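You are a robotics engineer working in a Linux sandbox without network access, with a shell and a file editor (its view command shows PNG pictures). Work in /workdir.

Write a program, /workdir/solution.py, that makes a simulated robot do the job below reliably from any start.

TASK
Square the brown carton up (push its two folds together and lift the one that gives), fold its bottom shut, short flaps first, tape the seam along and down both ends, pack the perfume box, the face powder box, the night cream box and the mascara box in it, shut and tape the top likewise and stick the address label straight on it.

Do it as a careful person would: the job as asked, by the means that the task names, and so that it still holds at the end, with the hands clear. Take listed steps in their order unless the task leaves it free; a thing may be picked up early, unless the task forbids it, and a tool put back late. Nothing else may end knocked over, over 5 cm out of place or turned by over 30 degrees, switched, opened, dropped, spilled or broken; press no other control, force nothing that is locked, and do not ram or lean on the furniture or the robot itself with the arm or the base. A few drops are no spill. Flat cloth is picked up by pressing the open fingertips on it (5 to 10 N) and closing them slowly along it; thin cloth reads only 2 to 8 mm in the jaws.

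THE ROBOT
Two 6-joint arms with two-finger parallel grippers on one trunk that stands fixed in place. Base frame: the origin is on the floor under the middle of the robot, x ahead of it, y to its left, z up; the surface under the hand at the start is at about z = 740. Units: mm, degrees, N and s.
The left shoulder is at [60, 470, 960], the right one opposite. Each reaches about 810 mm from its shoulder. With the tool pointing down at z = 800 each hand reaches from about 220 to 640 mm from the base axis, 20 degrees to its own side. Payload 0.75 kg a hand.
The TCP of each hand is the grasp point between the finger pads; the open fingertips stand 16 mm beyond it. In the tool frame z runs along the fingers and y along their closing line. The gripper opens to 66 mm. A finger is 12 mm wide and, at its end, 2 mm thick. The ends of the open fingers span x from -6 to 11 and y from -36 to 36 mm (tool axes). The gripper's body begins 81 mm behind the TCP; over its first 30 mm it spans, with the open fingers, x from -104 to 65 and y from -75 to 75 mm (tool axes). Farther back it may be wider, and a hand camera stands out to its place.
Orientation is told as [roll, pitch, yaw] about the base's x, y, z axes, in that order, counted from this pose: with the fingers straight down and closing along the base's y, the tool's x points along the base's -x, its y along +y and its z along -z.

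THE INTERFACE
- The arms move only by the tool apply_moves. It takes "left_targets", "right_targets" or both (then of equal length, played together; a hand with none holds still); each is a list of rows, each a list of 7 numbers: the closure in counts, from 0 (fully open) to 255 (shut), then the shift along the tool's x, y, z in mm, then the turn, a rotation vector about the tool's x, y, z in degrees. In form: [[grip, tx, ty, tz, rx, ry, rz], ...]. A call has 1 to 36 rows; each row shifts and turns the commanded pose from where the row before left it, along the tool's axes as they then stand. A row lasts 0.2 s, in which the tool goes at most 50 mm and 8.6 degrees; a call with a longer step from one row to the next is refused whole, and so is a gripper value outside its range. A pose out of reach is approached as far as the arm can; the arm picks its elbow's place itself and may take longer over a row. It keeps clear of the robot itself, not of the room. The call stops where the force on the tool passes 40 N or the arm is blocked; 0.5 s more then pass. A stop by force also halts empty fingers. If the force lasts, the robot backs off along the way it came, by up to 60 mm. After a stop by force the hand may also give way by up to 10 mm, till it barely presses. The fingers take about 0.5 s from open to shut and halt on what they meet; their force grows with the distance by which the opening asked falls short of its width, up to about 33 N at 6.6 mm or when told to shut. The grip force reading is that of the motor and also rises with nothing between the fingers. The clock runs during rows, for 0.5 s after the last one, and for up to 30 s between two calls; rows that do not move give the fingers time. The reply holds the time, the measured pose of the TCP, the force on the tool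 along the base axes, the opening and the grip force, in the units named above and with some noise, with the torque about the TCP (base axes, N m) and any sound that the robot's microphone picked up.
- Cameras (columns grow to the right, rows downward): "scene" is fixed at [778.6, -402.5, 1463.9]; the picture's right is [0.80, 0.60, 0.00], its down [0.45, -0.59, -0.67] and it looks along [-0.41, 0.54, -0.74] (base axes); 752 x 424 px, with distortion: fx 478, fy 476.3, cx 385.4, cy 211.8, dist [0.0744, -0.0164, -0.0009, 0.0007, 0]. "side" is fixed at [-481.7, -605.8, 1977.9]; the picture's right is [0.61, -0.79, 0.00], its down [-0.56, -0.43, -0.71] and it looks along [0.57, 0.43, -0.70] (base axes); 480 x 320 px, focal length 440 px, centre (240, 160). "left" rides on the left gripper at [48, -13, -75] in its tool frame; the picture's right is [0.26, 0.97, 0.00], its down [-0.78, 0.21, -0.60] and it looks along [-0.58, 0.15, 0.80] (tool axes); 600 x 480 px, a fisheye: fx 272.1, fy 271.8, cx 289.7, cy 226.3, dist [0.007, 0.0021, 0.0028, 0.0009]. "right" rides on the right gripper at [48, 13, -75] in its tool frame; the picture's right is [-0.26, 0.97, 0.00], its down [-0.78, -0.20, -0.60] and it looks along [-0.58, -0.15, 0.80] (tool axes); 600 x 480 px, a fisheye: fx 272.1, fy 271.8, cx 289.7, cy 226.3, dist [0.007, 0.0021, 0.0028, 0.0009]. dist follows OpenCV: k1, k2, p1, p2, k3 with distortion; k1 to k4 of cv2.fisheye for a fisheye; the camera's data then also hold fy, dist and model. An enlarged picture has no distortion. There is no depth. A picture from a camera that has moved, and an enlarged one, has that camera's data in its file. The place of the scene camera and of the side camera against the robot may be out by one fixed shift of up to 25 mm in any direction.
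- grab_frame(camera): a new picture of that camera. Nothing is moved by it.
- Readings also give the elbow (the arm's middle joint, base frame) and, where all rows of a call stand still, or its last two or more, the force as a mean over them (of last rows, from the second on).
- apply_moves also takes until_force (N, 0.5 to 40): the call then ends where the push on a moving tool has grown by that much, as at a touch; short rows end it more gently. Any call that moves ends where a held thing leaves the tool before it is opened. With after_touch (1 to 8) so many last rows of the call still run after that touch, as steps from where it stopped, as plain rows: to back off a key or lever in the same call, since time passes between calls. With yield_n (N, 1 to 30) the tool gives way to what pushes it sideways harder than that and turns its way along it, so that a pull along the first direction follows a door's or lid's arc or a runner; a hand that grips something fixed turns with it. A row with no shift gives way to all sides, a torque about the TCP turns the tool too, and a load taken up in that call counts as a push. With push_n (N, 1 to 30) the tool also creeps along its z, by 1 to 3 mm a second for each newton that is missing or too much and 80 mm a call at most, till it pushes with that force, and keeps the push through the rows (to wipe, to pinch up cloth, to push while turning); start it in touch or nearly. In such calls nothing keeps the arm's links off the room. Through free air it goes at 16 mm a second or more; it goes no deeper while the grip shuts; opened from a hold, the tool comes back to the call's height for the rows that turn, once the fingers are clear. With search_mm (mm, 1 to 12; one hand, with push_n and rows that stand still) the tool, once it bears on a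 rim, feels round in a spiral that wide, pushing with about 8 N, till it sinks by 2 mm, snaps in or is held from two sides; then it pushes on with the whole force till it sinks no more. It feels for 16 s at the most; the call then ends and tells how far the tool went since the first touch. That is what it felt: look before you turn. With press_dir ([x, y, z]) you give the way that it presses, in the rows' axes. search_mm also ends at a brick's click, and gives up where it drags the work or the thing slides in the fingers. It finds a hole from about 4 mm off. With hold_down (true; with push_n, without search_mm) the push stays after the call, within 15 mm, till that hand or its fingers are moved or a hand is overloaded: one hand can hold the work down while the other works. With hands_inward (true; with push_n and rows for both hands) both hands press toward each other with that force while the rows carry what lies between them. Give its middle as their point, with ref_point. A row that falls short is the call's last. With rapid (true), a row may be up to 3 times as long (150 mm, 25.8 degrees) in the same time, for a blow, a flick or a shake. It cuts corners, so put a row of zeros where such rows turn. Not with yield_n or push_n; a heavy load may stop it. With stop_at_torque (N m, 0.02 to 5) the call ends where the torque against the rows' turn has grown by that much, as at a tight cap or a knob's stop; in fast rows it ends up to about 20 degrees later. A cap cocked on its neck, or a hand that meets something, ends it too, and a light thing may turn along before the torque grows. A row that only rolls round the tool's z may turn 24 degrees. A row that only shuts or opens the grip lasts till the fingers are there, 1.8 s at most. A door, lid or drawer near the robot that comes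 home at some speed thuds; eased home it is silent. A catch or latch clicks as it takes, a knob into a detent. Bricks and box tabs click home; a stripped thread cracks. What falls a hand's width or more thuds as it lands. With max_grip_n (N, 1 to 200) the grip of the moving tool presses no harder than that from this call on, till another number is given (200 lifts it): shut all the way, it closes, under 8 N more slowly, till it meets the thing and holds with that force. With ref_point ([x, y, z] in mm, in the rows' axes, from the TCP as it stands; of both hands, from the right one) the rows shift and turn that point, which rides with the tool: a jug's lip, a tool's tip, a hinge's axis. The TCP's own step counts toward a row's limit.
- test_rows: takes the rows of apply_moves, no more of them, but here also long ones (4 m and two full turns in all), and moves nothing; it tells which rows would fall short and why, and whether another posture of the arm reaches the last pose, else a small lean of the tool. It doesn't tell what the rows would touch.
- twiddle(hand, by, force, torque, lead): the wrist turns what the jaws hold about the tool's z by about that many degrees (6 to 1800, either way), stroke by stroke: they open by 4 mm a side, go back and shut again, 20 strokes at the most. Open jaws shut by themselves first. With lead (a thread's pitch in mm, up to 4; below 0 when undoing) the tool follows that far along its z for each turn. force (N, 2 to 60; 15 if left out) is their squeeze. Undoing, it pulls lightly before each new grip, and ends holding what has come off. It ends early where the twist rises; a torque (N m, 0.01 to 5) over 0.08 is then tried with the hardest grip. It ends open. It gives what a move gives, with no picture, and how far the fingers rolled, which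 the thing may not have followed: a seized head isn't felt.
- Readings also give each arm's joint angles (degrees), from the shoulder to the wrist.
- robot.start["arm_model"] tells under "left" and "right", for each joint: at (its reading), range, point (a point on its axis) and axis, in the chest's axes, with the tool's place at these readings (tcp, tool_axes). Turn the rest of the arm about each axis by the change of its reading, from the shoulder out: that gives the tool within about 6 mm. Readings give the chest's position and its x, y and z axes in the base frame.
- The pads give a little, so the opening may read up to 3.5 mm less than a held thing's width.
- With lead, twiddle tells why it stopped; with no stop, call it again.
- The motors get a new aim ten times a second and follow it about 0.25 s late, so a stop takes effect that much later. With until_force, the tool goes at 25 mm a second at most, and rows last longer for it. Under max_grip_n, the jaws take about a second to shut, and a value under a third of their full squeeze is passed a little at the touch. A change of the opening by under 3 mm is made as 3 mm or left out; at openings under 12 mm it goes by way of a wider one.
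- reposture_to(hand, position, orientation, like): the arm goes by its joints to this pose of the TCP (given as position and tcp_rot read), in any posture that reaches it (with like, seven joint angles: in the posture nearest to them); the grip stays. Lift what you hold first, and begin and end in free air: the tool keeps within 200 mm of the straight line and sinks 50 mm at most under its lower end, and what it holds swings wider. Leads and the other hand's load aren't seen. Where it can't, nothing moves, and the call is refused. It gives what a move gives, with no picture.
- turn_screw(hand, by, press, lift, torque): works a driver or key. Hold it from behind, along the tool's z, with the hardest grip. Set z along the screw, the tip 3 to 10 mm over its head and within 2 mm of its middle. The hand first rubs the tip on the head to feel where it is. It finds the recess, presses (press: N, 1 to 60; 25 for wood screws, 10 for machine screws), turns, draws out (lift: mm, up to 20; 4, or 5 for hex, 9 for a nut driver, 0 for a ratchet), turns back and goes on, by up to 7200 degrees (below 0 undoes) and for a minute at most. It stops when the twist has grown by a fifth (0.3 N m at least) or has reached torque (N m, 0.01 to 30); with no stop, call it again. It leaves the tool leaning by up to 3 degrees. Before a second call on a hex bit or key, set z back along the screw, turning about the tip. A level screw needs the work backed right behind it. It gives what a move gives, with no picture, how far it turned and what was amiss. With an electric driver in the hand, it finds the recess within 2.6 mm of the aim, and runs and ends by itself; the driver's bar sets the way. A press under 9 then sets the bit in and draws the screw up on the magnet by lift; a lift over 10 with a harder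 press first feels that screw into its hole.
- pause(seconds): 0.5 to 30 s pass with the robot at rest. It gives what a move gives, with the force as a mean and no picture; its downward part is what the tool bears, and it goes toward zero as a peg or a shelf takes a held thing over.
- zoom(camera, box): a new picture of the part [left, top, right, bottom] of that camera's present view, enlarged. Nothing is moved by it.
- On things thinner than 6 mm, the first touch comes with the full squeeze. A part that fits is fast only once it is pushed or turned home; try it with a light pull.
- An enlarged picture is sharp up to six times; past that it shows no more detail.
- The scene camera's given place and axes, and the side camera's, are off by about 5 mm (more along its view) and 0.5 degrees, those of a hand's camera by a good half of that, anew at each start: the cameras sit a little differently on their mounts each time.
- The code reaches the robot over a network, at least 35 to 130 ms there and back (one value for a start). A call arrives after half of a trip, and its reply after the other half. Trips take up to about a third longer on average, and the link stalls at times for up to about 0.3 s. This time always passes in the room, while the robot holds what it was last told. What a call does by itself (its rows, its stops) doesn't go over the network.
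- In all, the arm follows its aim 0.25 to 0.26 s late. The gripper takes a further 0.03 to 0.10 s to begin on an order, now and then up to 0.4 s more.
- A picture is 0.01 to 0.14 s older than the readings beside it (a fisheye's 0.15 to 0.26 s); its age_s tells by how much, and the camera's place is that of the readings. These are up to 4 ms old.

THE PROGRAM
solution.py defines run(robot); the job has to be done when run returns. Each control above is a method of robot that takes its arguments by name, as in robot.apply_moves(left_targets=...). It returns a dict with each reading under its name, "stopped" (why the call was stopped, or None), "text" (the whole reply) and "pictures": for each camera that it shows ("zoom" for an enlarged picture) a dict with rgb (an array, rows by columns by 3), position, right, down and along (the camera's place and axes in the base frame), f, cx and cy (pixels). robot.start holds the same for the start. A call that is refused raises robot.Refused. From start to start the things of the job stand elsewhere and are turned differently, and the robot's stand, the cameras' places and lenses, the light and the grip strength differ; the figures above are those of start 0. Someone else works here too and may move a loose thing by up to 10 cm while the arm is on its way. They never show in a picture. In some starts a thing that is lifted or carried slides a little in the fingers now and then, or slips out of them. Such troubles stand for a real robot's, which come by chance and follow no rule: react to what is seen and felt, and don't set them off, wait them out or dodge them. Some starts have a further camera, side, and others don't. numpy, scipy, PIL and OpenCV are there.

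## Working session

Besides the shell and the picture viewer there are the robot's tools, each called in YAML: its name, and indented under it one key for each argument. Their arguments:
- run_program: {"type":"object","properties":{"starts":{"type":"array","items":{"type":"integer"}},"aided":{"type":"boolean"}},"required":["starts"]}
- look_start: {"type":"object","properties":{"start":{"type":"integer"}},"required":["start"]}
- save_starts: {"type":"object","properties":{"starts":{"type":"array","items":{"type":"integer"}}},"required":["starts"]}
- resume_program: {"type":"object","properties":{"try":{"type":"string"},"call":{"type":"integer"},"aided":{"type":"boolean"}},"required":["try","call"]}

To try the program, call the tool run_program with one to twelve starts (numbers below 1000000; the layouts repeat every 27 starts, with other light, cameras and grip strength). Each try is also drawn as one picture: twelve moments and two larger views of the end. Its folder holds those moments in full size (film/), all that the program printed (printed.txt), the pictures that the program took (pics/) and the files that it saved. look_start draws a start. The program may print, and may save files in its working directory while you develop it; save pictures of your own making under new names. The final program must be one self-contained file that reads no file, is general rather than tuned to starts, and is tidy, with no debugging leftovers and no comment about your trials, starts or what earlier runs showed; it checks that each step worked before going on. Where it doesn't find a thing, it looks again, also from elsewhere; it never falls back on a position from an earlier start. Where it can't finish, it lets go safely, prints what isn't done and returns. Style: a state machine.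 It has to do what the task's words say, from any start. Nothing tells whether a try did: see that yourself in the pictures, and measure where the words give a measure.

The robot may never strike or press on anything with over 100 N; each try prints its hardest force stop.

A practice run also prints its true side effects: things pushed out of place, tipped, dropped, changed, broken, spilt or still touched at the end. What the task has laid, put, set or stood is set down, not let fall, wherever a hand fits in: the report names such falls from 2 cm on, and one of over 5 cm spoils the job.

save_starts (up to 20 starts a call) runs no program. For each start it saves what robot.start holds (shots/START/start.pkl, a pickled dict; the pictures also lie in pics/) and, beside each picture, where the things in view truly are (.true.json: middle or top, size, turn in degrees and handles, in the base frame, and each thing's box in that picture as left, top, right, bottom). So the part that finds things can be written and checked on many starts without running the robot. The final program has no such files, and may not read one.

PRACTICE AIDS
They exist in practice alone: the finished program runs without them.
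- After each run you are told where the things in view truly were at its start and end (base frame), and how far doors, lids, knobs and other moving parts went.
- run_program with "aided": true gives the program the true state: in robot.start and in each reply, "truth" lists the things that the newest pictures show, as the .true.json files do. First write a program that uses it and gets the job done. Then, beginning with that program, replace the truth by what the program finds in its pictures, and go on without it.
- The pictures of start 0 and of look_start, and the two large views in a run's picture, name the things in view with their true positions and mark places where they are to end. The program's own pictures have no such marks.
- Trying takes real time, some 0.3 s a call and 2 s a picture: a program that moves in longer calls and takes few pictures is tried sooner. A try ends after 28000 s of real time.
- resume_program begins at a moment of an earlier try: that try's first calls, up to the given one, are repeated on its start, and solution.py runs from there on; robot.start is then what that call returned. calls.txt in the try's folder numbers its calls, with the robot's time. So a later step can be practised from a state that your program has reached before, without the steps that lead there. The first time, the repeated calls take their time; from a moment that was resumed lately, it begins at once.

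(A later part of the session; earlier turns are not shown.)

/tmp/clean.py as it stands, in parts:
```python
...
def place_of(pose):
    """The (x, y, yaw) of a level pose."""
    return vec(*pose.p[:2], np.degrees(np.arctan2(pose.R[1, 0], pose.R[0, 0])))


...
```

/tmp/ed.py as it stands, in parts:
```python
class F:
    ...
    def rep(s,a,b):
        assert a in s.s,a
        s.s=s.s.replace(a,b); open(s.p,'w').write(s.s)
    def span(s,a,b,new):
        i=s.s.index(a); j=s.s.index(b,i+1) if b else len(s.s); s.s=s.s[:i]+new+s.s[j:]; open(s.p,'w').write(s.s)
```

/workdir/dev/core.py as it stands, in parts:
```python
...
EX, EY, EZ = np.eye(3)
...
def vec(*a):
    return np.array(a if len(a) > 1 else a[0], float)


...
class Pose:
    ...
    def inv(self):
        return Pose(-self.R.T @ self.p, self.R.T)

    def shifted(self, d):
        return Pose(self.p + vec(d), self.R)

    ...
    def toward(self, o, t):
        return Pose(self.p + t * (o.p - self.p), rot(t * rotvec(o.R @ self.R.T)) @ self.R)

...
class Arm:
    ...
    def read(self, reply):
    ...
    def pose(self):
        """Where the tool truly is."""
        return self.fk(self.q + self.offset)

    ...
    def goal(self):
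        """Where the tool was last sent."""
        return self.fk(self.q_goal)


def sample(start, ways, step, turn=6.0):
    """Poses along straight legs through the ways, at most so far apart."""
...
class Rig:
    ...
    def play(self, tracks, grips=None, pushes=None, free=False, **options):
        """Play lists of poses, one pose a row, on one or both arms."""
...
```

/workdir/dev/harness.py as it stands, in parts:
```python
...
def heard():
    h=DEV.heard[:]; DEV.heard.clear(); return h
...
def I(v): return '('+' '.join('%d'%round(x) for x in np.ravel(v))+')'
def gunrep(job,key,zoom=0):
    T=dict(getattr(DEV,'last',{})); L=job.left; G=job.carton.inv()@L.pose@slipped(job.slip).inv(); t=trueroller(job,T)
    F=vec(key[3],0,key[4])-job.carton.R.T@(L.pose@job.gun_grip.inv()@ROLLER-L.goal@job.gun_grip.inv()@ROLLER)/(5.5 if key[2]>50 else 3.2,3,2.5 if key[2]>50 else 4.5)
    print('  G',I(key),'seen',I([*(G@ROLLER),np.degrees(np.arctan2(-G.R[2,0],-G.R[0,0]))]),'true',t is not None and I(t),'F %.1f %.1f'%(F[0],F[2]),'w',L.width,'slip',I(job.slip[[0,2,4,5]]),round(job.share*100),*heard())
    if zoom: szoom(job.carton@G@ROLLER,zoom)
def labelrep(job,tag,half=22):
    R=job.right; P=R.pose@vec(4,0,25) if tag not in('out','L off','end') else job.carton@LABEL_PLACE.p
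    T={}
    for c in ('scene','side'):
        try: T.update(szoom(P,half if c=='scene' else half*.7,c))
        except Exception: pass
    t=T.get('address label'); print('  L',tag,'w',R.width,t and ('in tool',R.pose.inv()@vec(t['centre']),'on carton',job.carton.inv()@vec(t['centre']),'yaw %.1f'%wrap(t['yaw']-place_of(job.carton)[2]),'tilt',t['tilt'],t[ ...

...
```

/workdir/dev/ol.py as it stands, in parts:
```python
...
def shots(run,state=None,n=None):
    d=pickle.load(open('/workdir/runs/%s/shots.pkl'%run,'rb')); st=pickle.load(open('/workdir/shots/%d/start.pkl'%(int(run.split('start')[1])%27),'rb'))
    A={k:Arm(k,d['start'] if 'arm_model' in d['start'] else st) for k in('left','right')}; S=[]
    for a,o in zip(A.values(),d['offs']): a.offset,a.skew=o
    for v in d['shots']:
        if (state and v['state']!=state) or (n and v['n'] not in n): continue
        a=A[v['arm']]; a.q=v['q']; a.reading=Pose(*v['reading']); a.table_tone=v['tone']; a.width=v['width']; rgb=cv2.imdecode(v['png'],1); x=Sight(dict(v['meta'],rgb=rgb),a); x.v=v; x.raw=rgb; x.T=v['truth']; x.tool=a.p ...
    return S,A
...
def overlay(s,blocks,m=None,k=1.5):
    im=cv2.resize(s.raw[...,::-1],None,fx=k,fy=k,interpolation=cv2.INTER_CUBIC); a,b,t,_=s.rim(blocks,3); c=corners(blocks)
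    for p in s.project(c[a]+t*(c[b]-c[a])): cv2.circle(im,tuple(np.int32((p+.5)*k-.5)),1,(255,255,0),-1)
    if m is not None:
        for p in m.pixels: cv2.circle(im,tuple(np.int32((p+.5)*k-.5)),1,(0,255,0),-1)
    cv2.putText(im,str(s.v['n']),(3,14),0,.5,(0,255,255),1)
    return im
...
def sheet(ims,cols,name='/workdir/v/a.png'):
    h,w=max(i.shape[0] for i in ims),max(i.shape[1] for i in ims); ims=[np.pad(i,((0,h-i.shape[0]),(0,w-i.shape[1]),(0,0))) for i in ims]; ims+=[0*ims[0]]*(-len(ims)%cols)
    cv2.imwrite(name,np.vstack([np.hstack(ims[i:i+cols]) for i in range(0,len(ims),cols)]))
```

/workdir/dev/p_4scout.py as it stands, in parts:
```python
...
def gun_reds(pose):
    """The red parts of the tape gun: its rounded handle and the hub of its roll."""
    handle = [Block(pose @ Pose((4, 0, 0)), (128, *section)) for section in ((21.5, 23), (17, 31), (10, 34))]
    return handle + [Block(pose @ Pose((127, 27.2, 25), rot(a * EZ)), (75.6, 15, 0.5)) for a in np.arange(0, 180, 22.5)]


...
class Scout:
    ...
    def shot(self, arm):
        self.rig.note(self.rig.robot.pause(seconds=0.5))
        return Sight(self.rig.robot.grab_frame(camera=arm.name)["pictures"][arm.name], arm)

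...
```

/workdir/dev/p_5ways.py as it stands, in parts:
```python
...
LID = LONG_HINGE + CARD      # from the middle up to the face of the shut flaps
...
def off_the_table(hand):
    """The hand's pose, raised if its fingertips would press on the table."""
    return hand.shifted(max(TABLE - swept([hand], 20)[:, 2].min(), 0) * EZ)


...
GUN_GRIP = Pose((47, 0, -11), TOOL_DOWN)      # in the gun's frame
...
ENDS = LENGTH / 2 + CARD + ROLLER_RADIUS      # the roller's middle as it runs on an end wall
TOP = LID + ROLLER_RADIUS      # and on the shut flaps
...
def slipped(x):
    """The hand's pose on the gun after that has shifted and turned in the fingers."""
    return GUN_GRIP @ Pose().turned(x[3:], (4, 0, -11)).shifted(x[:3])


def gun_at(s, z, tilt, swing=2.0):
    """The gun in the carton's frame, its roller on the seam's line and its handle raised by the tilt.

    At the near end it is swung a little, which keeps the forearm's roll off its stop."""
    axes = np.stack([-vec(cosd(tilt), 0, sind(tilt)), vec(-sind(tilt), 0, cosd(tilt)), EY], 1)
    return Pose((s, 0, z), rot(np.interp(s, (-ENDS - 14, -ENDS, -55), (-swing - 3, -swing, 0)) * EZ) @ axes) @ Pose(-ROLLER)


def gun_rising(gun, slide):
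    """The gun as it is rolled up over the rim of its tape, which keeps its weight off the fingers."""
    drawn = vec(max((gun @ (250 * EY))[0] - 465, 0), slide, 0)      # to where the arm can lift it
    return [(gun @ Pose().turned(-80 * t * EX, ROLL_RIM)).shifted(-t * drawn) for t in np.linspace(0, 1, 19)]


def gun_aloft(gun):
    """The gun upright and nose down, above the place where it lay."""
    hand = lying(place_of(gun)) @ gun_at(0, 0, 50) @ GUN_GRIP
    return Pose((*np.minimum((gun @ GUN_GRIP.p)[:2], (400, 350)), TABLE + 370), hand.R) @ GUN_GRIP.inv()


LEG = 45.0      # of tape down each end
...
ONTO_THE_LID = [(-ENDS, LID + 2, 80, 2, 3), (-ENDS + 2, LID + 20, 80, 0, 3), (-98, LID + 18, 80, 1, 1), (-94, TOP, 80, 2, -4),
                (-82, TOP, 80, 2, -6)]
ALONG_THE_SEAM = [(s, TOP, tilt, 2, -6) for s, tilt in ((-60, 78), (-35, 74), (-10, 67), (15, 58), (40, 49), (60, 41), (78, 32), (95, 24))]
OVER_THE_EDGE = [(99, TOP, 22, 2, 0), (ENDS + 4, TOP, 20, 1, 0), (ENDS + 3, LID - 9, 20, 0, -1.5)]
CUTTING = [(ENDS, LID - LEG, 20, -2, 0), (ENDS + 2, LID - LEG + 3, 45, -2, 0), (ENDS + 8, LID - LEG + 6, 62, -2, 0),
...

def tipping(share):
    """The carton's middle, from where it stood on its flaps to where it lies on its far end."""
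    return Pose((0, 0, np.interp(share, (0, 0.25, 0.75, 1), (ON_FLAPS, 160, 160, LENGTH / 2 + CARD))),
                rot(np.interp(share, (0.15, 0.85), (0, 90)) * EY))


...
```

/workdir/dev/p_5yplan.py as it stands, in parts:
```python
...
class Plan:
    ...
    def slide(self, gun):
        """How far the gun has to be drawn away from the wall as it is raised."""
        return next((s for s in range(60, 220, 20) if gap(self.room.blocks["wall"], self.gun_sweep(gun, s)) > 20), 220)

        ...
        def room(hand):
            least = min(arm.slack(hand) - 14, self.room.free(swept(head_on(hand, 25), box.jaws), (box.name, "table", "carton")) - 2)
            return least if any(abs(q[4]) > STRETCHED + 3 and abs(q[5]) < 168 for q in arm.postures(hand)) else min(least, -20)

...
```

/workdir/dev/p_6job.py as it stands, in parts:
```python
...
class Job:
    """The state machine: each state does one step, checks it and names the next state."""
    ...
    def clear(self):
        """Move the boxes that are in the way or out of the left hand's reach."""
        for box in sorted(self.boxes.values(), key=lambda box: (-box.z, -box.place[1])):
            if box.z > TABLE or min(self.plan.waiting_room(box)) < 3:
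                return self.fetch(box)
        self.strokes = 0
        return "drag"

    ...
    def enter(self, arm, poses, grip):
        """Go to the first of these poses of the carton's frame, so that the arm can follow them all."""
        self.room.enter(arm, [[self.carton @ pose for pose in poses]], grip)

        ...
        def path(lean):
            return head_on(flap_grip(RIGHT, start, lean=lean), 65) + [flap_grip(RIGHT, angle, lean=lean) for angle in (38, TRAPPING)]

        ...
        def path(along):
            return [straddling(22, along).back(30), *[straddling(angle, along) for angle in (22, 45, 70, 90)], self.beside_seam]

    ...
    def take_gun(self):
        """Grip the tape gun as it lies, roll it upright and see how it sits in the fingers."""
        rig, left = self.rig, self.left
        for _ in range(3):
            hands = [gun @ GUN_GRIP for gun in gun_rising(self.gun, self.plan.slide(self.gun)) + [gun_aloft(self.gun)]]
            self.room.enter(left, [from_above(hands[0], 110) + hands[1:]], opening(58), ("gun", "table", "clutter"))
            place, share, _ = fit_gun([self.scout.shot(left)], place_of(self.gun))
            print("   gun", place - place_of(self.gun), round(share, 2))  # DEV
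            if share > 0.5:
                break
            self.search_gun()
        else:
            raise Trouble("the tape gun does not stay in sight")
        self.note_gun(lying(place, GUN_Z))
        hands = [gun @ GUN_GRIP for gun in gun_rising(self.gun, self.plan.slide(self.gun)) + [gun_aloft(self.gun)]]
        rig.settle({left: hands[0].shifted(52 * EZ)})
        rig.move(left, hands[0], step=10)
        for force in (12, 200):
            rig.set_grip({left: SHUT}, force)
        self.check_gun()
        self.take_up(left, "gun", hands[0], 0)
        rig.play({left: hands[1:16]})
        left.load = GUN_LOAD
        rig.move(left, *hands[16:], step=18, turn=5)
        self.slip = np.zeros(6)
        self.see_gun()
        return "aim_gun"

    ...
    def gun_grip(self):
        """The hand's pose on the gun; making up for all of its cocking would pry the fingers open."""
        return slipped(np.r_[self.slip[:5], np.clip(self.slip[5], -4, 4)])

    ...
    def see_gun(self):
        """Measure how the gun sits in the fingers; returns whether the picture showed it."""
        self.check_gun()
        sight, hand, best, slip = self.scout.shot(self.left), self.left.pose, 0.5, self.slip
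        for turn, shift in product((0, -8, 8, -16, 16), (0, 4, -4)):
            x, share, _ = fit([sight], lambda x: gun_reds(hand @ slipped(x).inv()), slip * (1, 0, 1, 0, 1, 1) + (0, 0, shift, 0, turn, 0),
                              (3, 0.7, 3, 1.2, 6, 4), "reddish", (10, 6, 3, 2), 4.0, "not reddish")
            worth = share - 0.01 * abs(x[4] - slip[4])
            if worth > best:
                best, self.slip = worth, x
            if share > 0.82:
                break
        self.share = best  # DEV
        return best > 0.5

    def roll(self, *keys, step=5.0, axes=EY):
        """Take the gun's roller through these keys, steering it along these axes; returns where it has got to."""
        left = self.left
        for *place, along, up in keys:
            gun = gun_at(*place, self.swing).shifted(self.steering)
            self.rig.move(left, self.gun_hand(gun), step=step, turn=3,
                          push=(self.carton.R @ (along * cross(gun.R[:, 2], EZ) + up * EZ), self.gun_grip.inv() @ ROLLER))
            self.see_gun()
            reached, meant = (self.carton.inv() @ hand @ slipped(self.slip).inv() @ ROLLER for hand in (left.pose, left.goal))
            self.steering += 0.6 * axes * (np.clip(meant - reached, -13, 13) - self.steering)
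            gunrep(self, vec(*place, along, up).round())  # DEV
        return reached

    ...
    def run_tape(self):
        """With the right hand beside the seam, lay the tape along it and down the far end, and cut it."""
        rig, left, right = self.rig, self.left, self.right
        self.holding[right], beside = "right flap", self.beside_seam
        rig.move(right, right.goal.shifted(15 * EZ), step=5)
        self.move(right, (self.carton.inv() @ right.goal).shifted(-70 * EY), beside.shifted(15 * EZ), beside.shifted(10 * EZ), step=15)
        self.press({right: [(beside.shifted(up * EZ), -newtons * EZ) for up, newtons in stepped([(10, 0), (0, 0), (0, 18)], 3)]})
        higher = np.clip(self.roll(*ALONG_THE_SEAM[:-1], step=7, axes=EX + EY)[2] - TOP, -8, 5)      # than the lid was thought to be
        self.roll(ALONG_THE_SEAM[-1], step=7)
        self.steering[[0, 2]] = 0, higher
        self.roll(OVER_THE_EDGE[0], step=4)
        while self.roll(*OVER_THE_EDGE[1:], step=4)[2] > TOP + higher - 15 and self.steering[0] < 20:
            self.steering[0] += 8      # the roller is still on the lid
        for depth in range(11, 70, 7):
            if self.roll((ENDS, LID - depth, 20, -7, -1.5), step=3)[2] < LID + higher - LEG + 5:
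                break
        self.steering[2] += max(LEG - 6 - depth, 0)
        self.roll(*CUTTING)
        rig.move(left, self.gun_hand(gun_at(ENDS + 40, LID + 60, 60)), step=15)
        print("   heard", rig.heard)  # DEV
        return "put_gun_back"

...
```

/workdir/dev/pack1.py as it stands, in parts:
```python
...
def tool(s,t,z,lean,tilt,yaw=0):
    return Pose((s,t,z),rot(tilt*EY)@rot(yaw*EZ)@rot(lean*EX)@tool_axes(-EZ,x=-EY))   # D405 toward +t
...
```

```bash
cd /workdir && cat > /tmp/g1.py <<'E'
exec(open('/workdir/dev/ol.py').read())
S,A=shots('132_start195','run_tape')
print([s.v['n'] for s in S])
S=[s for s in S if 1072<=s.v['n']<=1087]
ims=[]
for s in S:
    ims.append(overlay(s,gun_reds(s.tool@slipped(vec(-2,0,4,0,-8.5,0)).inv()),k=0.8))
sheet(ims,3)
E
python3 /tmp/g1.py; grep -n "def gun_reds" -A14 dev/p_*.py; grep -n "^def fit" -A48 dev/p_3see.py
```

```text
[554, 557, 560, 563, 566, 569, 572, 575, 578, 581, 584, 587, 590, 593, 596, 599, 602, 605, 608, 611, 1054, 1057, 1060, 1063, 1066, 1069, 1072, 1075, 1078, 1081, 1084, 1087, 1090, 1093, 1096, 1099, 1102, 1105, 1108, 1111, 1114, 1117, 1120, 1123, 1271, 1274, 1277, 1280, 1283, 1286, 1289, 1292, 1295, 1298, 1301, 1304, 1307, 1310, 1313, 1316, 1319, 1322, 1325, 1328]
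dev/p_4scout.py:195:def gun_reds(pose):
dev/p_4scout.py-196-    """The red parts of the tape gun: its rounded handle and the hub of its roll."""
dev/p_4scout.py-197-    handle = [Block(pose @ Pose((4, 0, 0)), (128, *section)) for section in ((21.5, 23), (17, 31), (10, 34))]
dev/p_4scout.py-198-    return handle + [Block(pose @ Pose((127, 27.2, 25), rot(a * EZ)), (75.6, 15, 0.5)) for a in np.arange(0, 180, 22.5)]
dev/p_4scout.py-199-
dev/p_4scout.py-200-
dev/p_4scout.py-201-def gun_blocks(pose):
dev/p_4scout.py-202-    return [Block(pose @ Pose((4, 0, -6)), (130, 24, 46)), Block(pose @ Pose((127, 27, 0)), (108, 108, 58)),
dev/p_4scout.py-203-            Block(pose @ Pose((205, -10, 0), rot(-45 * EZ)), (100, 45, 58))]
dev/p_4scout.py-204-
dev/p_4scout.py-205-
dev/p_4scout.py-206-def fit_gun(sights, guess, reaches=(10, 6, 3)):
dev/p_4scout.py-207-    return fit(sights, lambda x: gun_reds(lying(x, GUN_Z)), guess, (10, 10, 6), "red", reaches, 4.0, "not red")
dev/p_4scout.py-208-
dev/p_4scout.py-209-
133:def fit(sights, shape, guess, spread, colour, reaches=(10, 6, 3), pitch=5.0, behind="table"):
134-    """Fit the numbers of shape(numbers), a list of blocks, to the pictures.
135-
136-    Returns them, the share of the visible outline that agrees, and their standard errors."""
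137-    x, guess, spread = vec(guess), vec(guess), vec(spread)
138-    for reach in reaches:
139-        matches = [Match(s, shape(x), colour, reach, pitch, behind) for s in sights]
140-
141-        def residuals(x):
142-            c = corners(shape(x))
143-            return np.concatenate([softened(m.misses(c), reach / 3) / 3 for m in matches] + [(x - guess) / spread])
144-
145-        result = least_squares(residuals, x, x_scale=spread, diff_step=None, max_nfev=8, xtol=1e-4, ftol=1e-3)
146-        x = result.x
147-    misses = np.abs(np.concatenate([m.misses(corners(shape(x))) for m in matches]))
148-    share = np.sum(misses < 2.2) / (len(misses) + sum(m.doubts for m in matches) + 3)
149-    return x, share, np.sqrt(np.diag(np.linalg.inv(result.jac.T @ result.jac)))
150-
151-
152-def scan(score, origin, pitch, size, yaws=range(0, 180, 6), ring=10.0):
153-    """The best place (x, y, yaw) and its worth for a rectangle on a map that is high inside it and low round it."""
154-    n = int(np.hypot(*size) / 2 / pitch + ring / pitch) + 1
155-    grid = np.stack(np.meshgrid(*[np.arange(-n, n + 1) * pitch] * 2, indexing="ij"), -1)
156-    best = (-np.inf, None)
157-    for yaw in yaws:
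158-        out = (np.abs(grid @ rot(yaw * EZ)[:2, :2]) - vec(size) / 2).max(-1)
159-        inner, band = out < 0, (out > 2) & (out < 2 + ring)
160-        worth = cv2.filter2D(score, -1, np.float32(inner / inner.sum() - 0.5 * band / band.sum()), borderType=cv2.BORDER_CONSTANT)
161-        at = np.unravel_index(worth.argmax(), worth.shape)
162-        if worth[at] > best[0]:
163-            best = worth[at], vec(*(vec(origin[:2]) + pitch * vec(at)), yaw)
164-    return best[1], best[0]
165-
166-
167-def level(origin, extent, pitch, z):
168-    """A level grid of points."""
169-    x, y = np.meshgrid(*[o + np.arange(0, e, pitch) for o, e in zip(origin, extent)], indexing="ij")
170-    return np.stack([x, y, np.full_like(x, z)], -1)
171-
172-
173-def lying(x, z=TABLE):
174-    """The pose of (x, y, yaw) at this height."""
175-    return Pose((x[0], x[1], z), rot(x[2] * EZ))
176-
177-
178-def place_of(pose):
179-    """The (x, y, yaw) of a level pose."""
180-    return vec(*pose.p[:2], np.degrees(np.arctan2(pose.R[1, 0], pose.R[0, 0])))
181-
```

View /workdir/v/a.png

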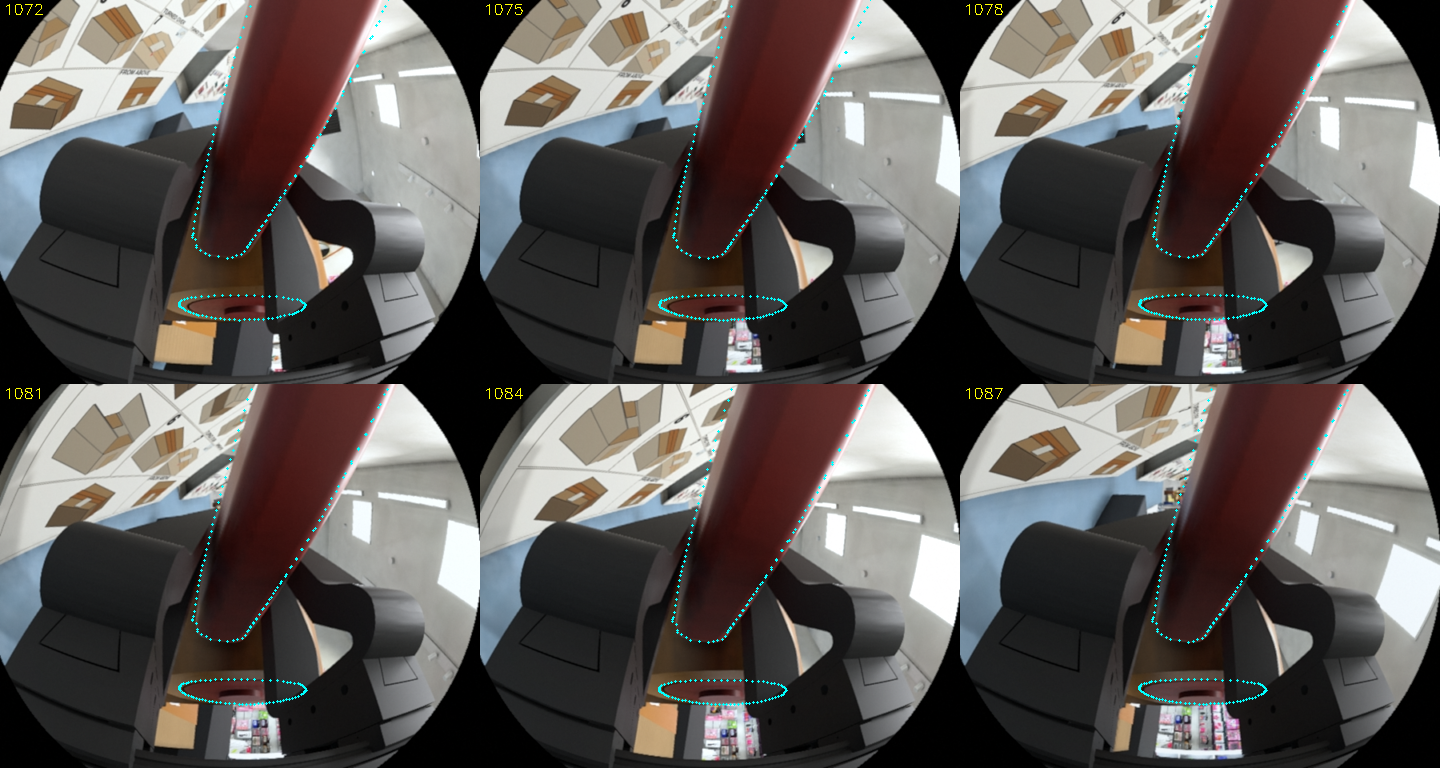

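```bash
cd /workdir && cat > /tmp/g2.py <<'E'
import re,glob,numpy as np
R=[]
for f in glob.glob('runs/1[23]*_start*/printed.txt'):
    prev=None
    for l in open(f):
        m=re.match(r'\s+G \((.*?)\) seen \((.*?)\) true \((.*?)\) F \S+ \S+ w (\S+) slip \((.*?)\) (\d+)',l)
        if not m: 
            if l.startswith('== start_tape'): prev=None
            continue
        k,s,t,sl=[np.array(list(map(float,m[i].split()))) for i in (1,2,3,5)]
        e=(s-t)[:3]
        if prev is not None and prev[1]>=84: R.append((int(m[6]),*np.abs(e-prev[0]),abs(sl[2]-prev[2][2])))
        prev=e,int(m[6]),sl
R=np.array(R)
for a,b in((0,60),(60,70),(70,75),(75,80),(80,84),(84,88),(88,101)):
    r=R[(R[:,0]>=a)&(R[:,0]<b)]
    if len(r): print(a,b,len(r),r[:,1:].mean(0).round(1),np.percentile(r[:,1:],90,0).round(1))
E
python3 /tmp/g2.py
```

```text
0 60 2 [14.5 40.   2.5  2. ] [14.9 63.2  3.7  3.6]
60 70 4 [6.8 2.5 4.5 2. ] [8.7 5.5 9.2 4.1]
70 75 7 [4.6 1.9 2.  1. ] [8.2 3.4 4.6 2.4]
75 80 8 [3.5 1.5 3.2 1. ] [7.6 3.  7.2 1.9]
80 84 90 [1.8 1.9 1.8 0.8] [4.  3.1 5.  1.1]
84 88 345 [1.4 1.2 1.  0.5] [3. 3. 2. 1.]
88 101 1701 [1.3 1.2 0.9 0.4] [3. 3. 2. 1.]
```

```bash
cd /workdir && cat > /tmp/e.py <<'E'
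import sys; sys.path.insert(0,'/workdir/dev'); from ed import F
f=F('p_6job.py')
f.rep('''"""Measure how the gun sits in the fingers; returns whether the picture showed it."""''','''"""Measure how the gun sits in the fingers; returns how far that can be trusted, from 0 to 1."""''')
f.rep('''        sight, hand, best, slip = self.scout.shot(self.left), self.left.pose, 0.5, self.slip
''','''        sight, hand, slip = self.scout.shot(self.left), self.left.pose, self.slip
        best, trust = 0.5, 0.0
''')
f.rep('''                best, self.slip = worth, x
''','''                best, trust, self.slip = worth, np.interp(share, (0.7, 0.85), (0.25, 1)), x
''')
f.rep('''        return best > 0.5
''','''        return trust
''')
f.rep('''            gun = gun_at(*place, self.swing).shifted(self.steering)
''','''            gun, slip = gun_at(*place, self.swing).shifted(self.steering), self.slip
''')
f.rep('''            self.see_gun()
            reached, meant''','''            trust = self.see_gun()
            self.slip = slip + trust * (self.slip - slip)
            reached, meant''')
f.rep('''            gunrep(self, vec(*place''','''            if up < -3:      # it bears on the lid, and so shows how much higher that is than was thought
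                self.steering[2] += 0.7 * (np.clip(reached[2] - TOP, -8, 5) - self.steering[2])
            gunrep(self, vec(*place''')
f.span('''        higher = np.clip(self.roll(*ALONG''','''        self.steering[2] += max(LEG''','''        self.roll(*ALONG_THE_SEAM[:-1], step=7, axes=EX + EY)
        higher = self.steering[2]
        self.roll(ALONG_THE_SEAM[-1], step=7)
        self.steering[[0, 2]] = 0, higher
        self.roll(OVER_THE_EDGE[0], step=4)
        for _ in range(3):
            if self.roll(*OVER_THE_EDGE[1:], step=4)[2] < TOP + higher - 15 and self.roll(down_the_end(13), step=3)[0] > ENDS - 16:
                break
            self.steering += (7, 0, -3)      # the roller is still on the lid
        for depth in range(19, 70, 7):
            if self.roll(down_the_end(depth), step=3)[2] < LID + higher - LEG + 5:
                break
''')
f=F('p_5ways.py')
f.rep('''(-82, TOP, 80, 2, -6)]''','''(-82, TOP, 80, 2, -6.5)]''')
f.rep('''[(s, TOP, tilt, 2, -6) for''','''[(s, TOP, tilt, 2, -6.5) for''')
f.rep('''(ENDS + 3, LID - 9, 20, 0, -1.5)]''','''(ENDS + 3, LID - 11, 20, 0, -1.5)]''')
f.rep('''def tipping(share):''','''def down_the_end(depth):
    return ENDS, LID - depth, 20, -7, -1.5


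def tipping(share):''')
E
python3 /tmp/e.py; cat dev/ed.py | head -20; sed -n '/def run_tape/,/def put_gun_back/p' dev/p_6job.py
```

```text
class F:
    def __init__(s,p): s.p='/workdir/dev/'+p; s.s=open(s.p).read()
    def rep(s,a,b):
        assert a in s.s,a
        s.s=s.s.replace(a,b); open(s.p,'w').write(s.s)
    def span(s,a,b,new):
        i=s.s.index(a); j=s.s.index(b,i+1) if b else len(s.s); s.s=s.s[:i]+new+s.s[j:]; open(s.p,'w').write(s.s)
    def run_tape(self):
        """With the right hand beside the seam, lay the tape along it and down the far end, and cut it."""
        rig, left, right = self.rig, self.left, self.right
        self.holding[right], beside = "right flap", self.beside_seam
        rig.move(right, right.goal.shifted(15 * EZ), step=5)
        self.move(right, (self.carton.inv() @ right.goal).shifted(-70 * EY), beside.shifted(15 * EZ), beside.shifted(10 * EZ), step=15)
        self.press({right: [(beside.shifted(up * EZ), -newtons * EZ) for up, newtons in stepped([(10, 0), (0, 0), (0, 18)], 3)]})
        self.roll(*ALONG_THE_SEAM[:-1], step=7, axes=EX + EY)
        higher = self.steering[2]
        self.roll(ALONG_THE_SEAM[-1], step=7)
        self.steering[[0, 2]] = 0, higher
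        self.roll(OVER_THE_EDGE[0], step=4)
        for _ in range(3):
            if self.roll(*OVER_THE_EDGE[1:], step=4)[2] < TOP + higher - 15 and self.roll(down_the_end(13), step=3)[0] > ENDS - 16:
                break
            self.steering += (7, 0, -3)      # the roller is still on the lid
        for depth in range(19, 70, 7):
            if self.roll(down_the_end(depth), step=3)[2] < LID + higher - LEG + 5:
                break
        self.steering[2] += max(LEG - 6 - depth, 0)
        self.roll(*CUTTING)
        rig.move(left, self.gun_hand(gun_at(ENDS + 40, LID + 60, 60)), step=15)
        print("   heard", rig.heard)  # DEV
        return "put_gun_back"

    def put_gun_back(self):
```

```bash
cd /workdir && grep -n "== put_gun_back" -B4 -A8 runs/132_start186/printed.txt | tr -s ' ' | cut -c1-260 | tail -32; grep -n "def off_the_table" -A8 dev/p_*.py;  grep -n "def slide" -A14 dev/p_5yplan.py; grep -h -A3 "== put_gun_back" runs/1[23]*_start*/printed.txt | grep -c "put_gun_back"; grep -h  "^put_gun_back" runs/1[0123]*_start*/printed.txt | cut -c1-150
```

```text
157- G (124 11 62 -2 0) seen (122 3 14 61) true (120 8 14 61) F -1.4 -0.4 w 20.2 slip (2 2 -1 -4) 94
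158- G (156 19 62 0 0) seen (161 -1 29 63) true (159 6 29 63) F -0.8 -3.5 w 20.5 slip (2 2 -1 -4) 92
159- heard Counter({'heard': 14, 'rip': 14, 'snap': 1})
160:== put_gun_back (call 614, 988 s)
161- enter left 0 [ -9. 16. 96. 76. 117. 107.] [ 6. 40. 92. 0. 48. -12.] 22
162-== check_tape (call 625, 1008 s)
163- carton [381.5 103.8 20.2 90.9 89. 90. 88.1 90. ] 0.88 [0.4 0.2 0.2 0.3 1.8 3. 1.6 3. ]
164- true-seen [-2.7 6.7 1.8] [-1.4 1. 0.8] fb=90 lb=90
165- tape 66 66 67 67 73 72 72 71 72 73 72 72 72 72 71 73 32 32 33 33
166-== tip_over (call 650, 1060 s)
167- carton [380.5 103.6 20.5 90.5 84.5 90. 85. 90. ] 0.91 [ 0.5 0.4 0.3 0.5 2.1 12. 2.6 12. ]
168- true-seen [-1.7 6.5 1.8] [-1.4 1. 0.5] fb=90 lb=90
--
279- G (118 8 45 -2 0) seen (119 2 3 47) true (113 6 4 46) F 1.1 0.8 w 21.1 slip (5 2 5 -8) 95
280- G (124 11 62 -2 0) seen (123 -3 10 63) true (119 4 10 62) F -0.1 1.7 w 21.1 slip (5 3 5 -7) 95
281- G (156 19 62 0 0) seen (167 0 21 65) true (165 6 20 64) F -0.4 0.7 w 21.1 slip (5 3 5 -7) 95
282- heard Counter({'heard': 14, 'rip': 13, 'snap': 1})
283:== put_gun_back (call 1108, 1776 s)
284- enter left 0 [ -9. 16. 100. 81. 116. 107.] [ 6. 42. 87. -1. 56. -10.] 33
285- [1115 stop: stopped in row 17 (left hand): the held thing left the tool; the comma]
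286-put_gun_back: stopped in row 17 (left hand): the held thing left the tool; the commanded pose is now the measured one
287- T [384. 102. 787.] hd 20.5 up 1.00 bb=90 bt=90 bw=90 ft=90 lt=90 lw=90 rb=90 rt=90 rw=90 snap
288-== back_off (call 1118, 1789 s)
289:== put_gun_back (call 1121, 1793 s)
290-== check_tape (call 1122, 1794 s)
291- carton [388.9 98. 19.8 90.7 88.9 90. 87.8 90. ] 0.95 [0.3 0.2 0.2 0.3 1.4 3. 1.5 3. ]
292- true-seen [-399.1 39.9 -787.4] [ 0. 0. -19.8] ft=90
293- tape 34 40 42 44 64 63 65 66 66 67 68 72 72 72 70 75 30 30 30 30
294-== take_label (call 1147, 1849 s)
295- label [-1.9 -0.9 0. ] 0.93
296- enter right 8 [ 43. 31. 133. -128. 61. 77.] [ 37. 28. 126. -130. 54. 69.] 33
297-== lay_label (call 1162, 1873 s)
dev/p_5ways.py:83:def off_the_table(hand):
dev/p_5ways.py-84-    """The hand's pose, raised if its fingertips would press on the table."""
dev/p_5ways.py-85-    return hand.shifted(max(TABLE - swept([hand], 20)[:, 2].min(), 0) * EZ)
dev/p_5ways.py-86-
dev/p_5ways.py-87-
dev/p_5ways.py-88-def head_on(pose, *backs):
dev/p_5ways.py-89-    return [pose.back(d) for d in backs] + [pose]
dev/p_5ways.py-90-
dev/p_5ways.py-91-
112:    def slide(self, gun):
113-        """How far the gun has to be drawn away from the wall as it is raised."""
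114-        return next((s for s in range(60, 220, 20) if gap(self.room.blocks["wall"], self.gun_sweep(gun, s)) > 20), 220)
115-
116-    @staticmethod
117-    def gun_sweep(gun, slide):
118-        poses = gun_rising(gun, slide)
119-        poses = poses[::3] + sample(poses[-1], [gun_aloft(gun)], 40, 15)
120-        return np.vstack([swept([p @ GUN_GRIP for p in poses], 66)] + [balls_of(gun_blocks(p)) for p in poses])
121-
122-    @staticmethod
123-    def drag_sweep(stops):
124-        rim = shell(-116, 116, -172, 172, 10, 10, 15)
125-        rim = rim[(np.abs(rim[:, :2]) > (115, 171)).any(1)]
126-        return np.vstack([placed(lying(x), rim) for a, b in zip(stops, stops[1:])
88
put_gun_back: it found no way there; nothing moved
put_gun_back: stopped in row 12 (left hand): the force on the tool passed its limit at 40 N (the readings are from after the stop); the commanded pose
put_gun_back: the left arm has no posture for its way
put_gun_back: the left arm has no posture for its way
put_gun_back: it found no way there; nothing moved
put_gun_back: it found no way there; nothing moved
put_gun_back: it found no way there; nothing moved
put_gun_back: it found no way there; nothing moved
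put_gun_back: it found no way there; nothing moved
put_gun_back: it found no way there; nothing moved
put_gun_back: it found no way there; nothing moved
put_gun_back: it found no way there; nothing moved
put_gun_back: stopped in row 17 (left hand): the held thing left the tool; the commanded pose is now the measured one
put_gun_back: stopped in row 17 (left hand): the held thing left the tool; the commanded pose is now the measured one
```

```bash
cd /workdir && cat dev/std.txt dev/mk.sh; sed -n 1,110p dev/harness.py | cut -c1-220; grep -n "def trueroller" -A10 dev/harness.py | cut -c1-220; grep -n "def szoom" -A10 dev/harness.py | cut -c1-200
```

```text
def before(j): j.troubles.clear()
def after(j):
    global END
    if j.troubles.total()>3: END=j.state
    if j.state=='back_off': tell()
#!/bin/bash
# mk.sh < experiment : builds solution.py from the parts, the harness and stdin
cd /workdir; cat dev/core.py $(ls dev/p_*.py 2>/dev/null) dev/harness.py - > solution.py; python3 -m py_compile solution.py


# ---- dev only
import pickle, time, os, glob, io, traceback
np.set_printoptions(precision=1,suppress=True,linewidth=220)
Pose.__repr__=lambda s:'%s z%s y%s'%(s.p.round(1),(s.R[:,2]*100).round(),(s.R[:,1]*100).round())
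class Dev:
    """wraps the robot: counts calls, keeps pictures and truth"""
    def __init__(s,robot): s.r=robot; s.start=robot.start; s.Refused=robot.Refused; s.n=0; s.T={}; s.shots=[]; s.heard=[]; s.t=0; s.said=[]
    def __getattr__(s,k):
        f=getattr(s.r,k)
        def call(**a):
            s.n+=1; r=f(**a); s.t=r.get('time_s',s.t)
            if r.get('pictures') and r.get('truth'): s.last={t['name'].replace('brown carton','c'):t for t in r['truth']}; s.T.update(s.last)
            s.heard+=[l.replace('heard: ','') for l in r.get('text','').split('\n') if l.startswith('heard')]
            if r.get('stopped'): print('   [%d stop: %s]'%(s.n,str(r['stopped'])[:70]))
            return r
        return call
class SceneView:
    """A picture with its lens and the place it was taken from."""

    def __init__(self, picture):
        self.rgb = picture["rgb"]
        u, _, vt = np.linalg.svd(vec([picture[k] for k in ("right", "down", "along")]).T)
        self.pose = Pose(picture["position"], u @ vt)
        self.f = vec(picture["f"], picture.get("fy", picture["f"]))
        self.centre = vec(picture["cx"], picture["cy"])
        self.fisheye = picture.get("model") == "fisheye"
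        self.dist = vec(list(picture.get("dist", ())) + [0] * 5)[:5]

    def bend(self, t):
        k, s = self.dist, t * t
        return 1 + s * (k[0] + s * (k[1] + s * (k[2] + s * k[3])))

    def warp(self, a, b):
        k1, k2, p1, p2, k3 = self.dist
        s = np.minimum(a * a + b * b, 2.0)
        return 1 + s * (k1 + s * (k2 + s * k3)), 2 * p1 * a * b + p2 * (s + 2 * a * a), p1 * (s + 2 * b * b) + 2 * p2 * a * b

    def project(self, points, pose=None):
        x, y, z = np.moveaxis((pose or self.pose).inv() @ points, -1, 0)
        if self.fisheye:
            r = np.hypot(x, y) + 1e-9
            t = np.arctan2(r, z)
            scale = t * self.bend(t) / r
            a, b = x * scale, y * scale
        else:
            a, b = x / np.maximum(z, 1e-3), y / np.maximum(z, 1e-3)
            gain, da, db = self.warp(a, b)
            a, b = a * gain + da, b * gain + db
        return np.stack([a, b], -1) * self.f + self.centre

class Saver(pickle.Pickler):
    def persistent_id(s,o):
        if isinstance(o,type) and globals().get(o.__name__) is o: return o.__name__
        if isinstance(o,Dev): return 'DEV'
class Loader(pickle.Unpickler):
    def persistent_load(s,k): return globals()[k]
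_sight=Sight.__init__
def sight(self,picture,arm):
    _sight(self,picture,arm)
    self.png,self.meta,self.w=cv2.imencode('.png',picture['rgb'])[1],{k:v for k,v in picture.items() if k!='rgb'},arm.width
    if 'DEV' in globals(): DEV.shots.append(dict(n=DEV.n,state=JOB.state,arm=arm.name,q=arm.q.copy(),reading=(arm.reading.p,arm.reading.R),offset=arm.offset.copy(),skew=arm.skew.copy(),width=arm.width,tone=arm.table_tone
        meta={k:v for k,v in picture.items() if k!='rgb'},png=self.png,truth=getattr(DEV,'last',{})))
Sight.__init__=sight
def _get(s): return s.png,s.meta,s.arm,s.q,s.mount,s.hidden.astype(bool).tobytes()[:0],s.w
def _set(s,v): s.later=v
def wake(s):
    png,meta,arm,q,mount,_,w=s.later; keep=arm.q,arm.width; arm.q,arm.width=q,w; _sight(s,dict(meta,rgb=cv2.imdecode(png,1)),arm); arm.q,arm.width=keep; s.mount=mount; s.place(); s.png,s.meta,s.w=png,meta,w
Sight.__getstate__=_get; Sight.__setstate__=_set
def heard():
    h=DEV.heard[:]; DEV.heard.clear(); return h
def TT(cams=('scene','side')):
    T={}
    for c in cams:
        try: DEV.last={}; DEV.grab_frame(camera=c); T.update(DEV.last)
        except DEV.Refused: pass
        if sum(k.startswith('c ') for k in T)>6: break
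    return T
def szoom(P,half=50,cam='scene'):
    u,v=JOB.views[cam].project(vec(P)); w,h=(752,424) if cam=='scene' else (480,320); u=np.clip(u,half*1.3,w-half*1.3); v=np.clip(v,half,h-half)
    DEV.last={}; DEV.zoom(camera=cam,box=[int(u-half*1.3),int(v-half),int(u+half*1.3),int(v+half)]); return DEV.last
CP={'left wall':(101.7,0,0),'right wall':(-101.7,0,0),'back wall':(0,71.7,0)}
CV={'left bottom flap':(100,0,-42),'right bottom flap':(-100,0,-42),'left top flap':(100,0,42),'right top flap':(-100,0,42),
    'front bottom flap':(0,-70,-46),'back bottom flap':(0,70,-46),'front top flap':(0,-70,46),'back top flap':(0,70,46)}
def cpose(T):
    A=[];B=[]
    for k,p in CP.items():
        if 'c '+k in T: A.append(p);B.append(T['c '+k]['centre'])
    for k,p in CV.items():
        if 'c '+k in T: A.append(p);B.append(T['c '+k]['pivot'])
    if 'c' in T: A.append((0,-71.7,0));B.append(T['c']['centre'])
    if len(A)<3: return Pose()
    A=vec(A);B=vec(B); R=Rotation.align_vectors(B-B.mean(0),A-A.mean(0))[0].as_matrix()
    return Pose(B.mean(0)-R@A.mean(0),R)
def flaps(T): return ' '.join('%s=%d'%(''.join(w[0] for w in n.split()[1:3]),round(float(str(t['now']).split()[0]))) for n,t in sorted(T.items()) if 'now' in t and n.startswith('c '))
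def tell(tag='',T=None):
    T=TT() if T is None else T; c=cpose(T); print('  T',tag,c.p.round(),'hd %.1f up %.2f'%(wrap(place_of(c)[2],180),c.R[2,2]),flaps(T),*heard())
    return T
def truecarton(job,T):
    c=cpose(T)
    if c.R[:,2]@job.carton.R[:,2]<0: c=c@Pose(R=rot((180,0,0)))
    if c.R[:,0]@job.carton.R[:,0]<0: c=c@Pose(R=rot((0,0,180)))
    return c
def check_carton(job,T=None):
    T=T or TT(); d=job.carton.inv()@truecarton(job,T); print('  true-seen',d.p,rotvec(d.R),flaps(T))
def report(job,tag,zoom=0):
    T=TT(('side',))
    if len(T)<9: T=TT(('scene',))|T
    if zoom: szoom(job.carton.p+(0,0,50),zoom)
172:def trueroller(job,T):
173-    t=T.get('red tape gun')
174-    if not t or not t.get('handles'): return None
175-    h,c=job.carton.inv()@vec([t['handles'][0],t['centre']]); d=c-h; a=np.degrees(np.arctan2(-d[2],-d[0]))
176-    e=gun_at(0,0,0).R@vec(93.4,17.2,0); al=a-np.degrees(np.arctan2(-e[2],-e[0]))
177-    r=c-gun_at(0,0,al)@vec(93.4,17.2,0); r[1]=c[1]+d[1]*1.45
178-    return np.r_[r,wrap(al)]
179-def I(v): return '('+' '.join('%d'%round(x) for x in np.ravel(v))+')'
180-def gunrep(job,key,zoom=0):
181-    T=dict(getattr(DEV,'last',{})); L=job.left; G=job.carton.inv()@L.pose@slipped(job.slip).inv(); t=trueroller(job,T)
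182-    F=vec(key[3],0,key[4])-job.carton.R.T@(L.pose@job.gun_grip.inv()@ROLLER-L.goal@job.gun_grip.inv()@ROLLER)/(5.5 if key[2]>50 else 3.2,3,2.5 if key[2]>50 else 4.5)
80:def szoom(P,half=50,cam='scene'):
81-    u,v=JOB.views[cam].project(vec(P)); w,h=(752,424) if cam=='scene' else (480,320); u=np.clip(u,half*1.3,w-half*1.3); v=np.clip(v,half,h-half)
82-    DEV.last={}; DEV.zoom(camera=cam,box=[int(u-half*1.3),int(v-half),int(u+half*1.3),int(v+half)]); return DEV.last
83-CP={'left wall':(101.7,0,0),'right wall':(-101.7,0,0),'back wall':(0,71.7,0)}
84-CV={'left bottom flap':(100,0,-42),'right bottom flap':(-100,0,-42),'left top flap':(100,0,42),'right top flap':(-100,0,42),
85-    'front bottom flap':(0,-70,-46),'back bottom flap':(0,70,-46),'front top flap':(0,-70,46),'back top flap':(0,70,46)}
86-def cpose(T):
87-    A=[];B=[]
88-    for k,p in CP.items():
89-        if 'c '+k in T: A.append(p);B.append(T['c '+k]['centre'])
90-    for k,p in CV.items():
```

```bash
cd /workdir && sed -n '/^def run(/,/^def trueroller/p' dev/harness.py | cut -c1-200; sed -n '/    def play/,/    def settle/p' dev/core.py
```

```text
def run(robot):
    global DEV,JOB
    DEV=Dev(robot)
    if robot.start['time_s']>1: JOB=restore(robot); JOB.rig.note(robot.start)
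    else:
        JOB=Job(DEV); JOB.start_id=0; JOB.views={k:SceneView(v) for k,v in robot.start['pictures'].items()}
        for v in JOB.views.values(): v.rgb=None
    if FIRST: JOB.state=FIRST
    try:
        before(JOB)
        while JOB.state!=END and JOB.state!='done':
            t0=time.process_time(); print('== %s (call %d, %.0f s)'%(JOB.state,DEV.n,DEV.t))
            if hasattr(JOB,'advance'): JOB.advance()
            else: JOB.state=getattr(JOB,JOB.state)()
            JOB.rig.note(DEV.pause(seconds=.5)); snapshot(JOB); after(JOB)
            if time.process_time()-t0>15: print('   cpu',round(time.process_time()-t0))
        print('== end at %s (call %d, %.0f s)'%(JOB.state,DEV.n,DEV.t),len(JOB.to_do),'to do')
    except Exception: print(''.join(l for l in traceback.format_exc().splitlines(1) if '^' not in l and '~~' not in l)[-600:],'call',DEV.n)
    pickle.dump(dict(shots=DEV.shots,start={k:v for k,v in robot.start.items() if k!='pictures'},offs=[(a.offset,a.skew) for a in JOB.rig.arms]),open('shots.pkl','wb')); print('-'*2100)
def chop(every=4,zoom=0,upto=99):
    """report inside Job.press"""
    press=Job.press
    def p(self,rows):
        n=max(map(len,rows.values()))
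        for k,i in enumerate(range(0,n,every)):
            if k>=upto: raise KeyError
            press(self,{a:r[min(i,len(r)-1):i+every] for a,r in rows.items()}); report(self,'row %d'%(i+every),zoom)
    Job.press=p
def trueroller(job,T):
    def play(self, tracks, grips=None, pushes=None, free=False, **options):
        """Play lists of poses, one pose a row, on one or both arms."""
        n = max(len(t) for t in tracks.values())

        def padded(items):
            items = items if isinstance(items, list) else [items]
            return items + items[-1:] * (n - len(items))

        angles = {arm: arm.solve(padded(track)) for arm, track in tracks.items()}
        rows = {arm: arm.rows(qs, padded((grips or {}).get(arm)), padded((pushes or {}).get(arm)))
                for arm, qs in angles.items()}
        for i in range(0, n, 36):
            targets = {arm.name + "_targets": r[i:i + 36] for arm, r in rows.items()}
            self.send(**targets, **options)
        if free:
            for arm in tracks:
                arm.learn()

    def regain(self, why, *arms):
        """After a stop, find out what these arms now aim at."""
        self.note(self.robot.pause(seconds=0.8))
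        for arm in arms:
            arm.guess_aim()
        raise Trouble(why) if "left the tool" in why else Stopped(why)

    def move(self, arm, *ways, step=30.0, turn=6.0, grip=None, push=None, **options):
        self.play({arm: sample(arm.goal, ways, step, turn)}, {arm: grip}, {arm: push}, **options)

    def move_all(self, ways, step=30.0, turn=6.0, **options):
        self.play({arm: sample(arm.goal, way, step, turn) for arm, way in ways.items()}, **options)

    def settle(self, goals, within=1.0):
```

```bash
cd /workdir && cat > /tmp/x1.txt <<'E'
END='check_tape'
def before(j):
    j.troubles.clear()
    def put(self):
        rig,left,gun=self.rig,self.left,self.gun_home
        self.see_gun(); print(self.slip, place_of(gun), self.plan.slide(gun))
        guns=[gun_aloft(gun)]+gun_rising(gun,self.plan.slide(gun))[::-1]
        paths=[[off_the_table(pose@self.gun_grip.toward(GUN_GRIP,share)) for pose in guns] for share in (0,.5,1)]
        hands=paths[self.room.enter(left,paths,None,("table","clutter"))]
        tr=sample(left.goal,[hands[1].shifted(10*EZ),*hands[2:8]],18,5); print(len(tr))
        for i in range(0,len(tr),2):
            rig.play({left:tr[i:i+2]})
            self.see_gun(); t=DEV.last.get('red tape gun'); G=left.pose@slipped(self.slip).inv()
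            print(i+2,I(left.pose.p),I(left.pose.p-left.goal.p),'g in gun',I(-100*G.R[2]),'w',left.width,'slip',self.slip,t and (I(t['centre']),t.get('foot_top_z')),*heard())
        return 'check_tape'
    Job.put_gun_back=put
def after(j):
    global END
    END=j.state
E
dev/mk.sh < /tmp/x1.txt
```

```text
(no output)
```

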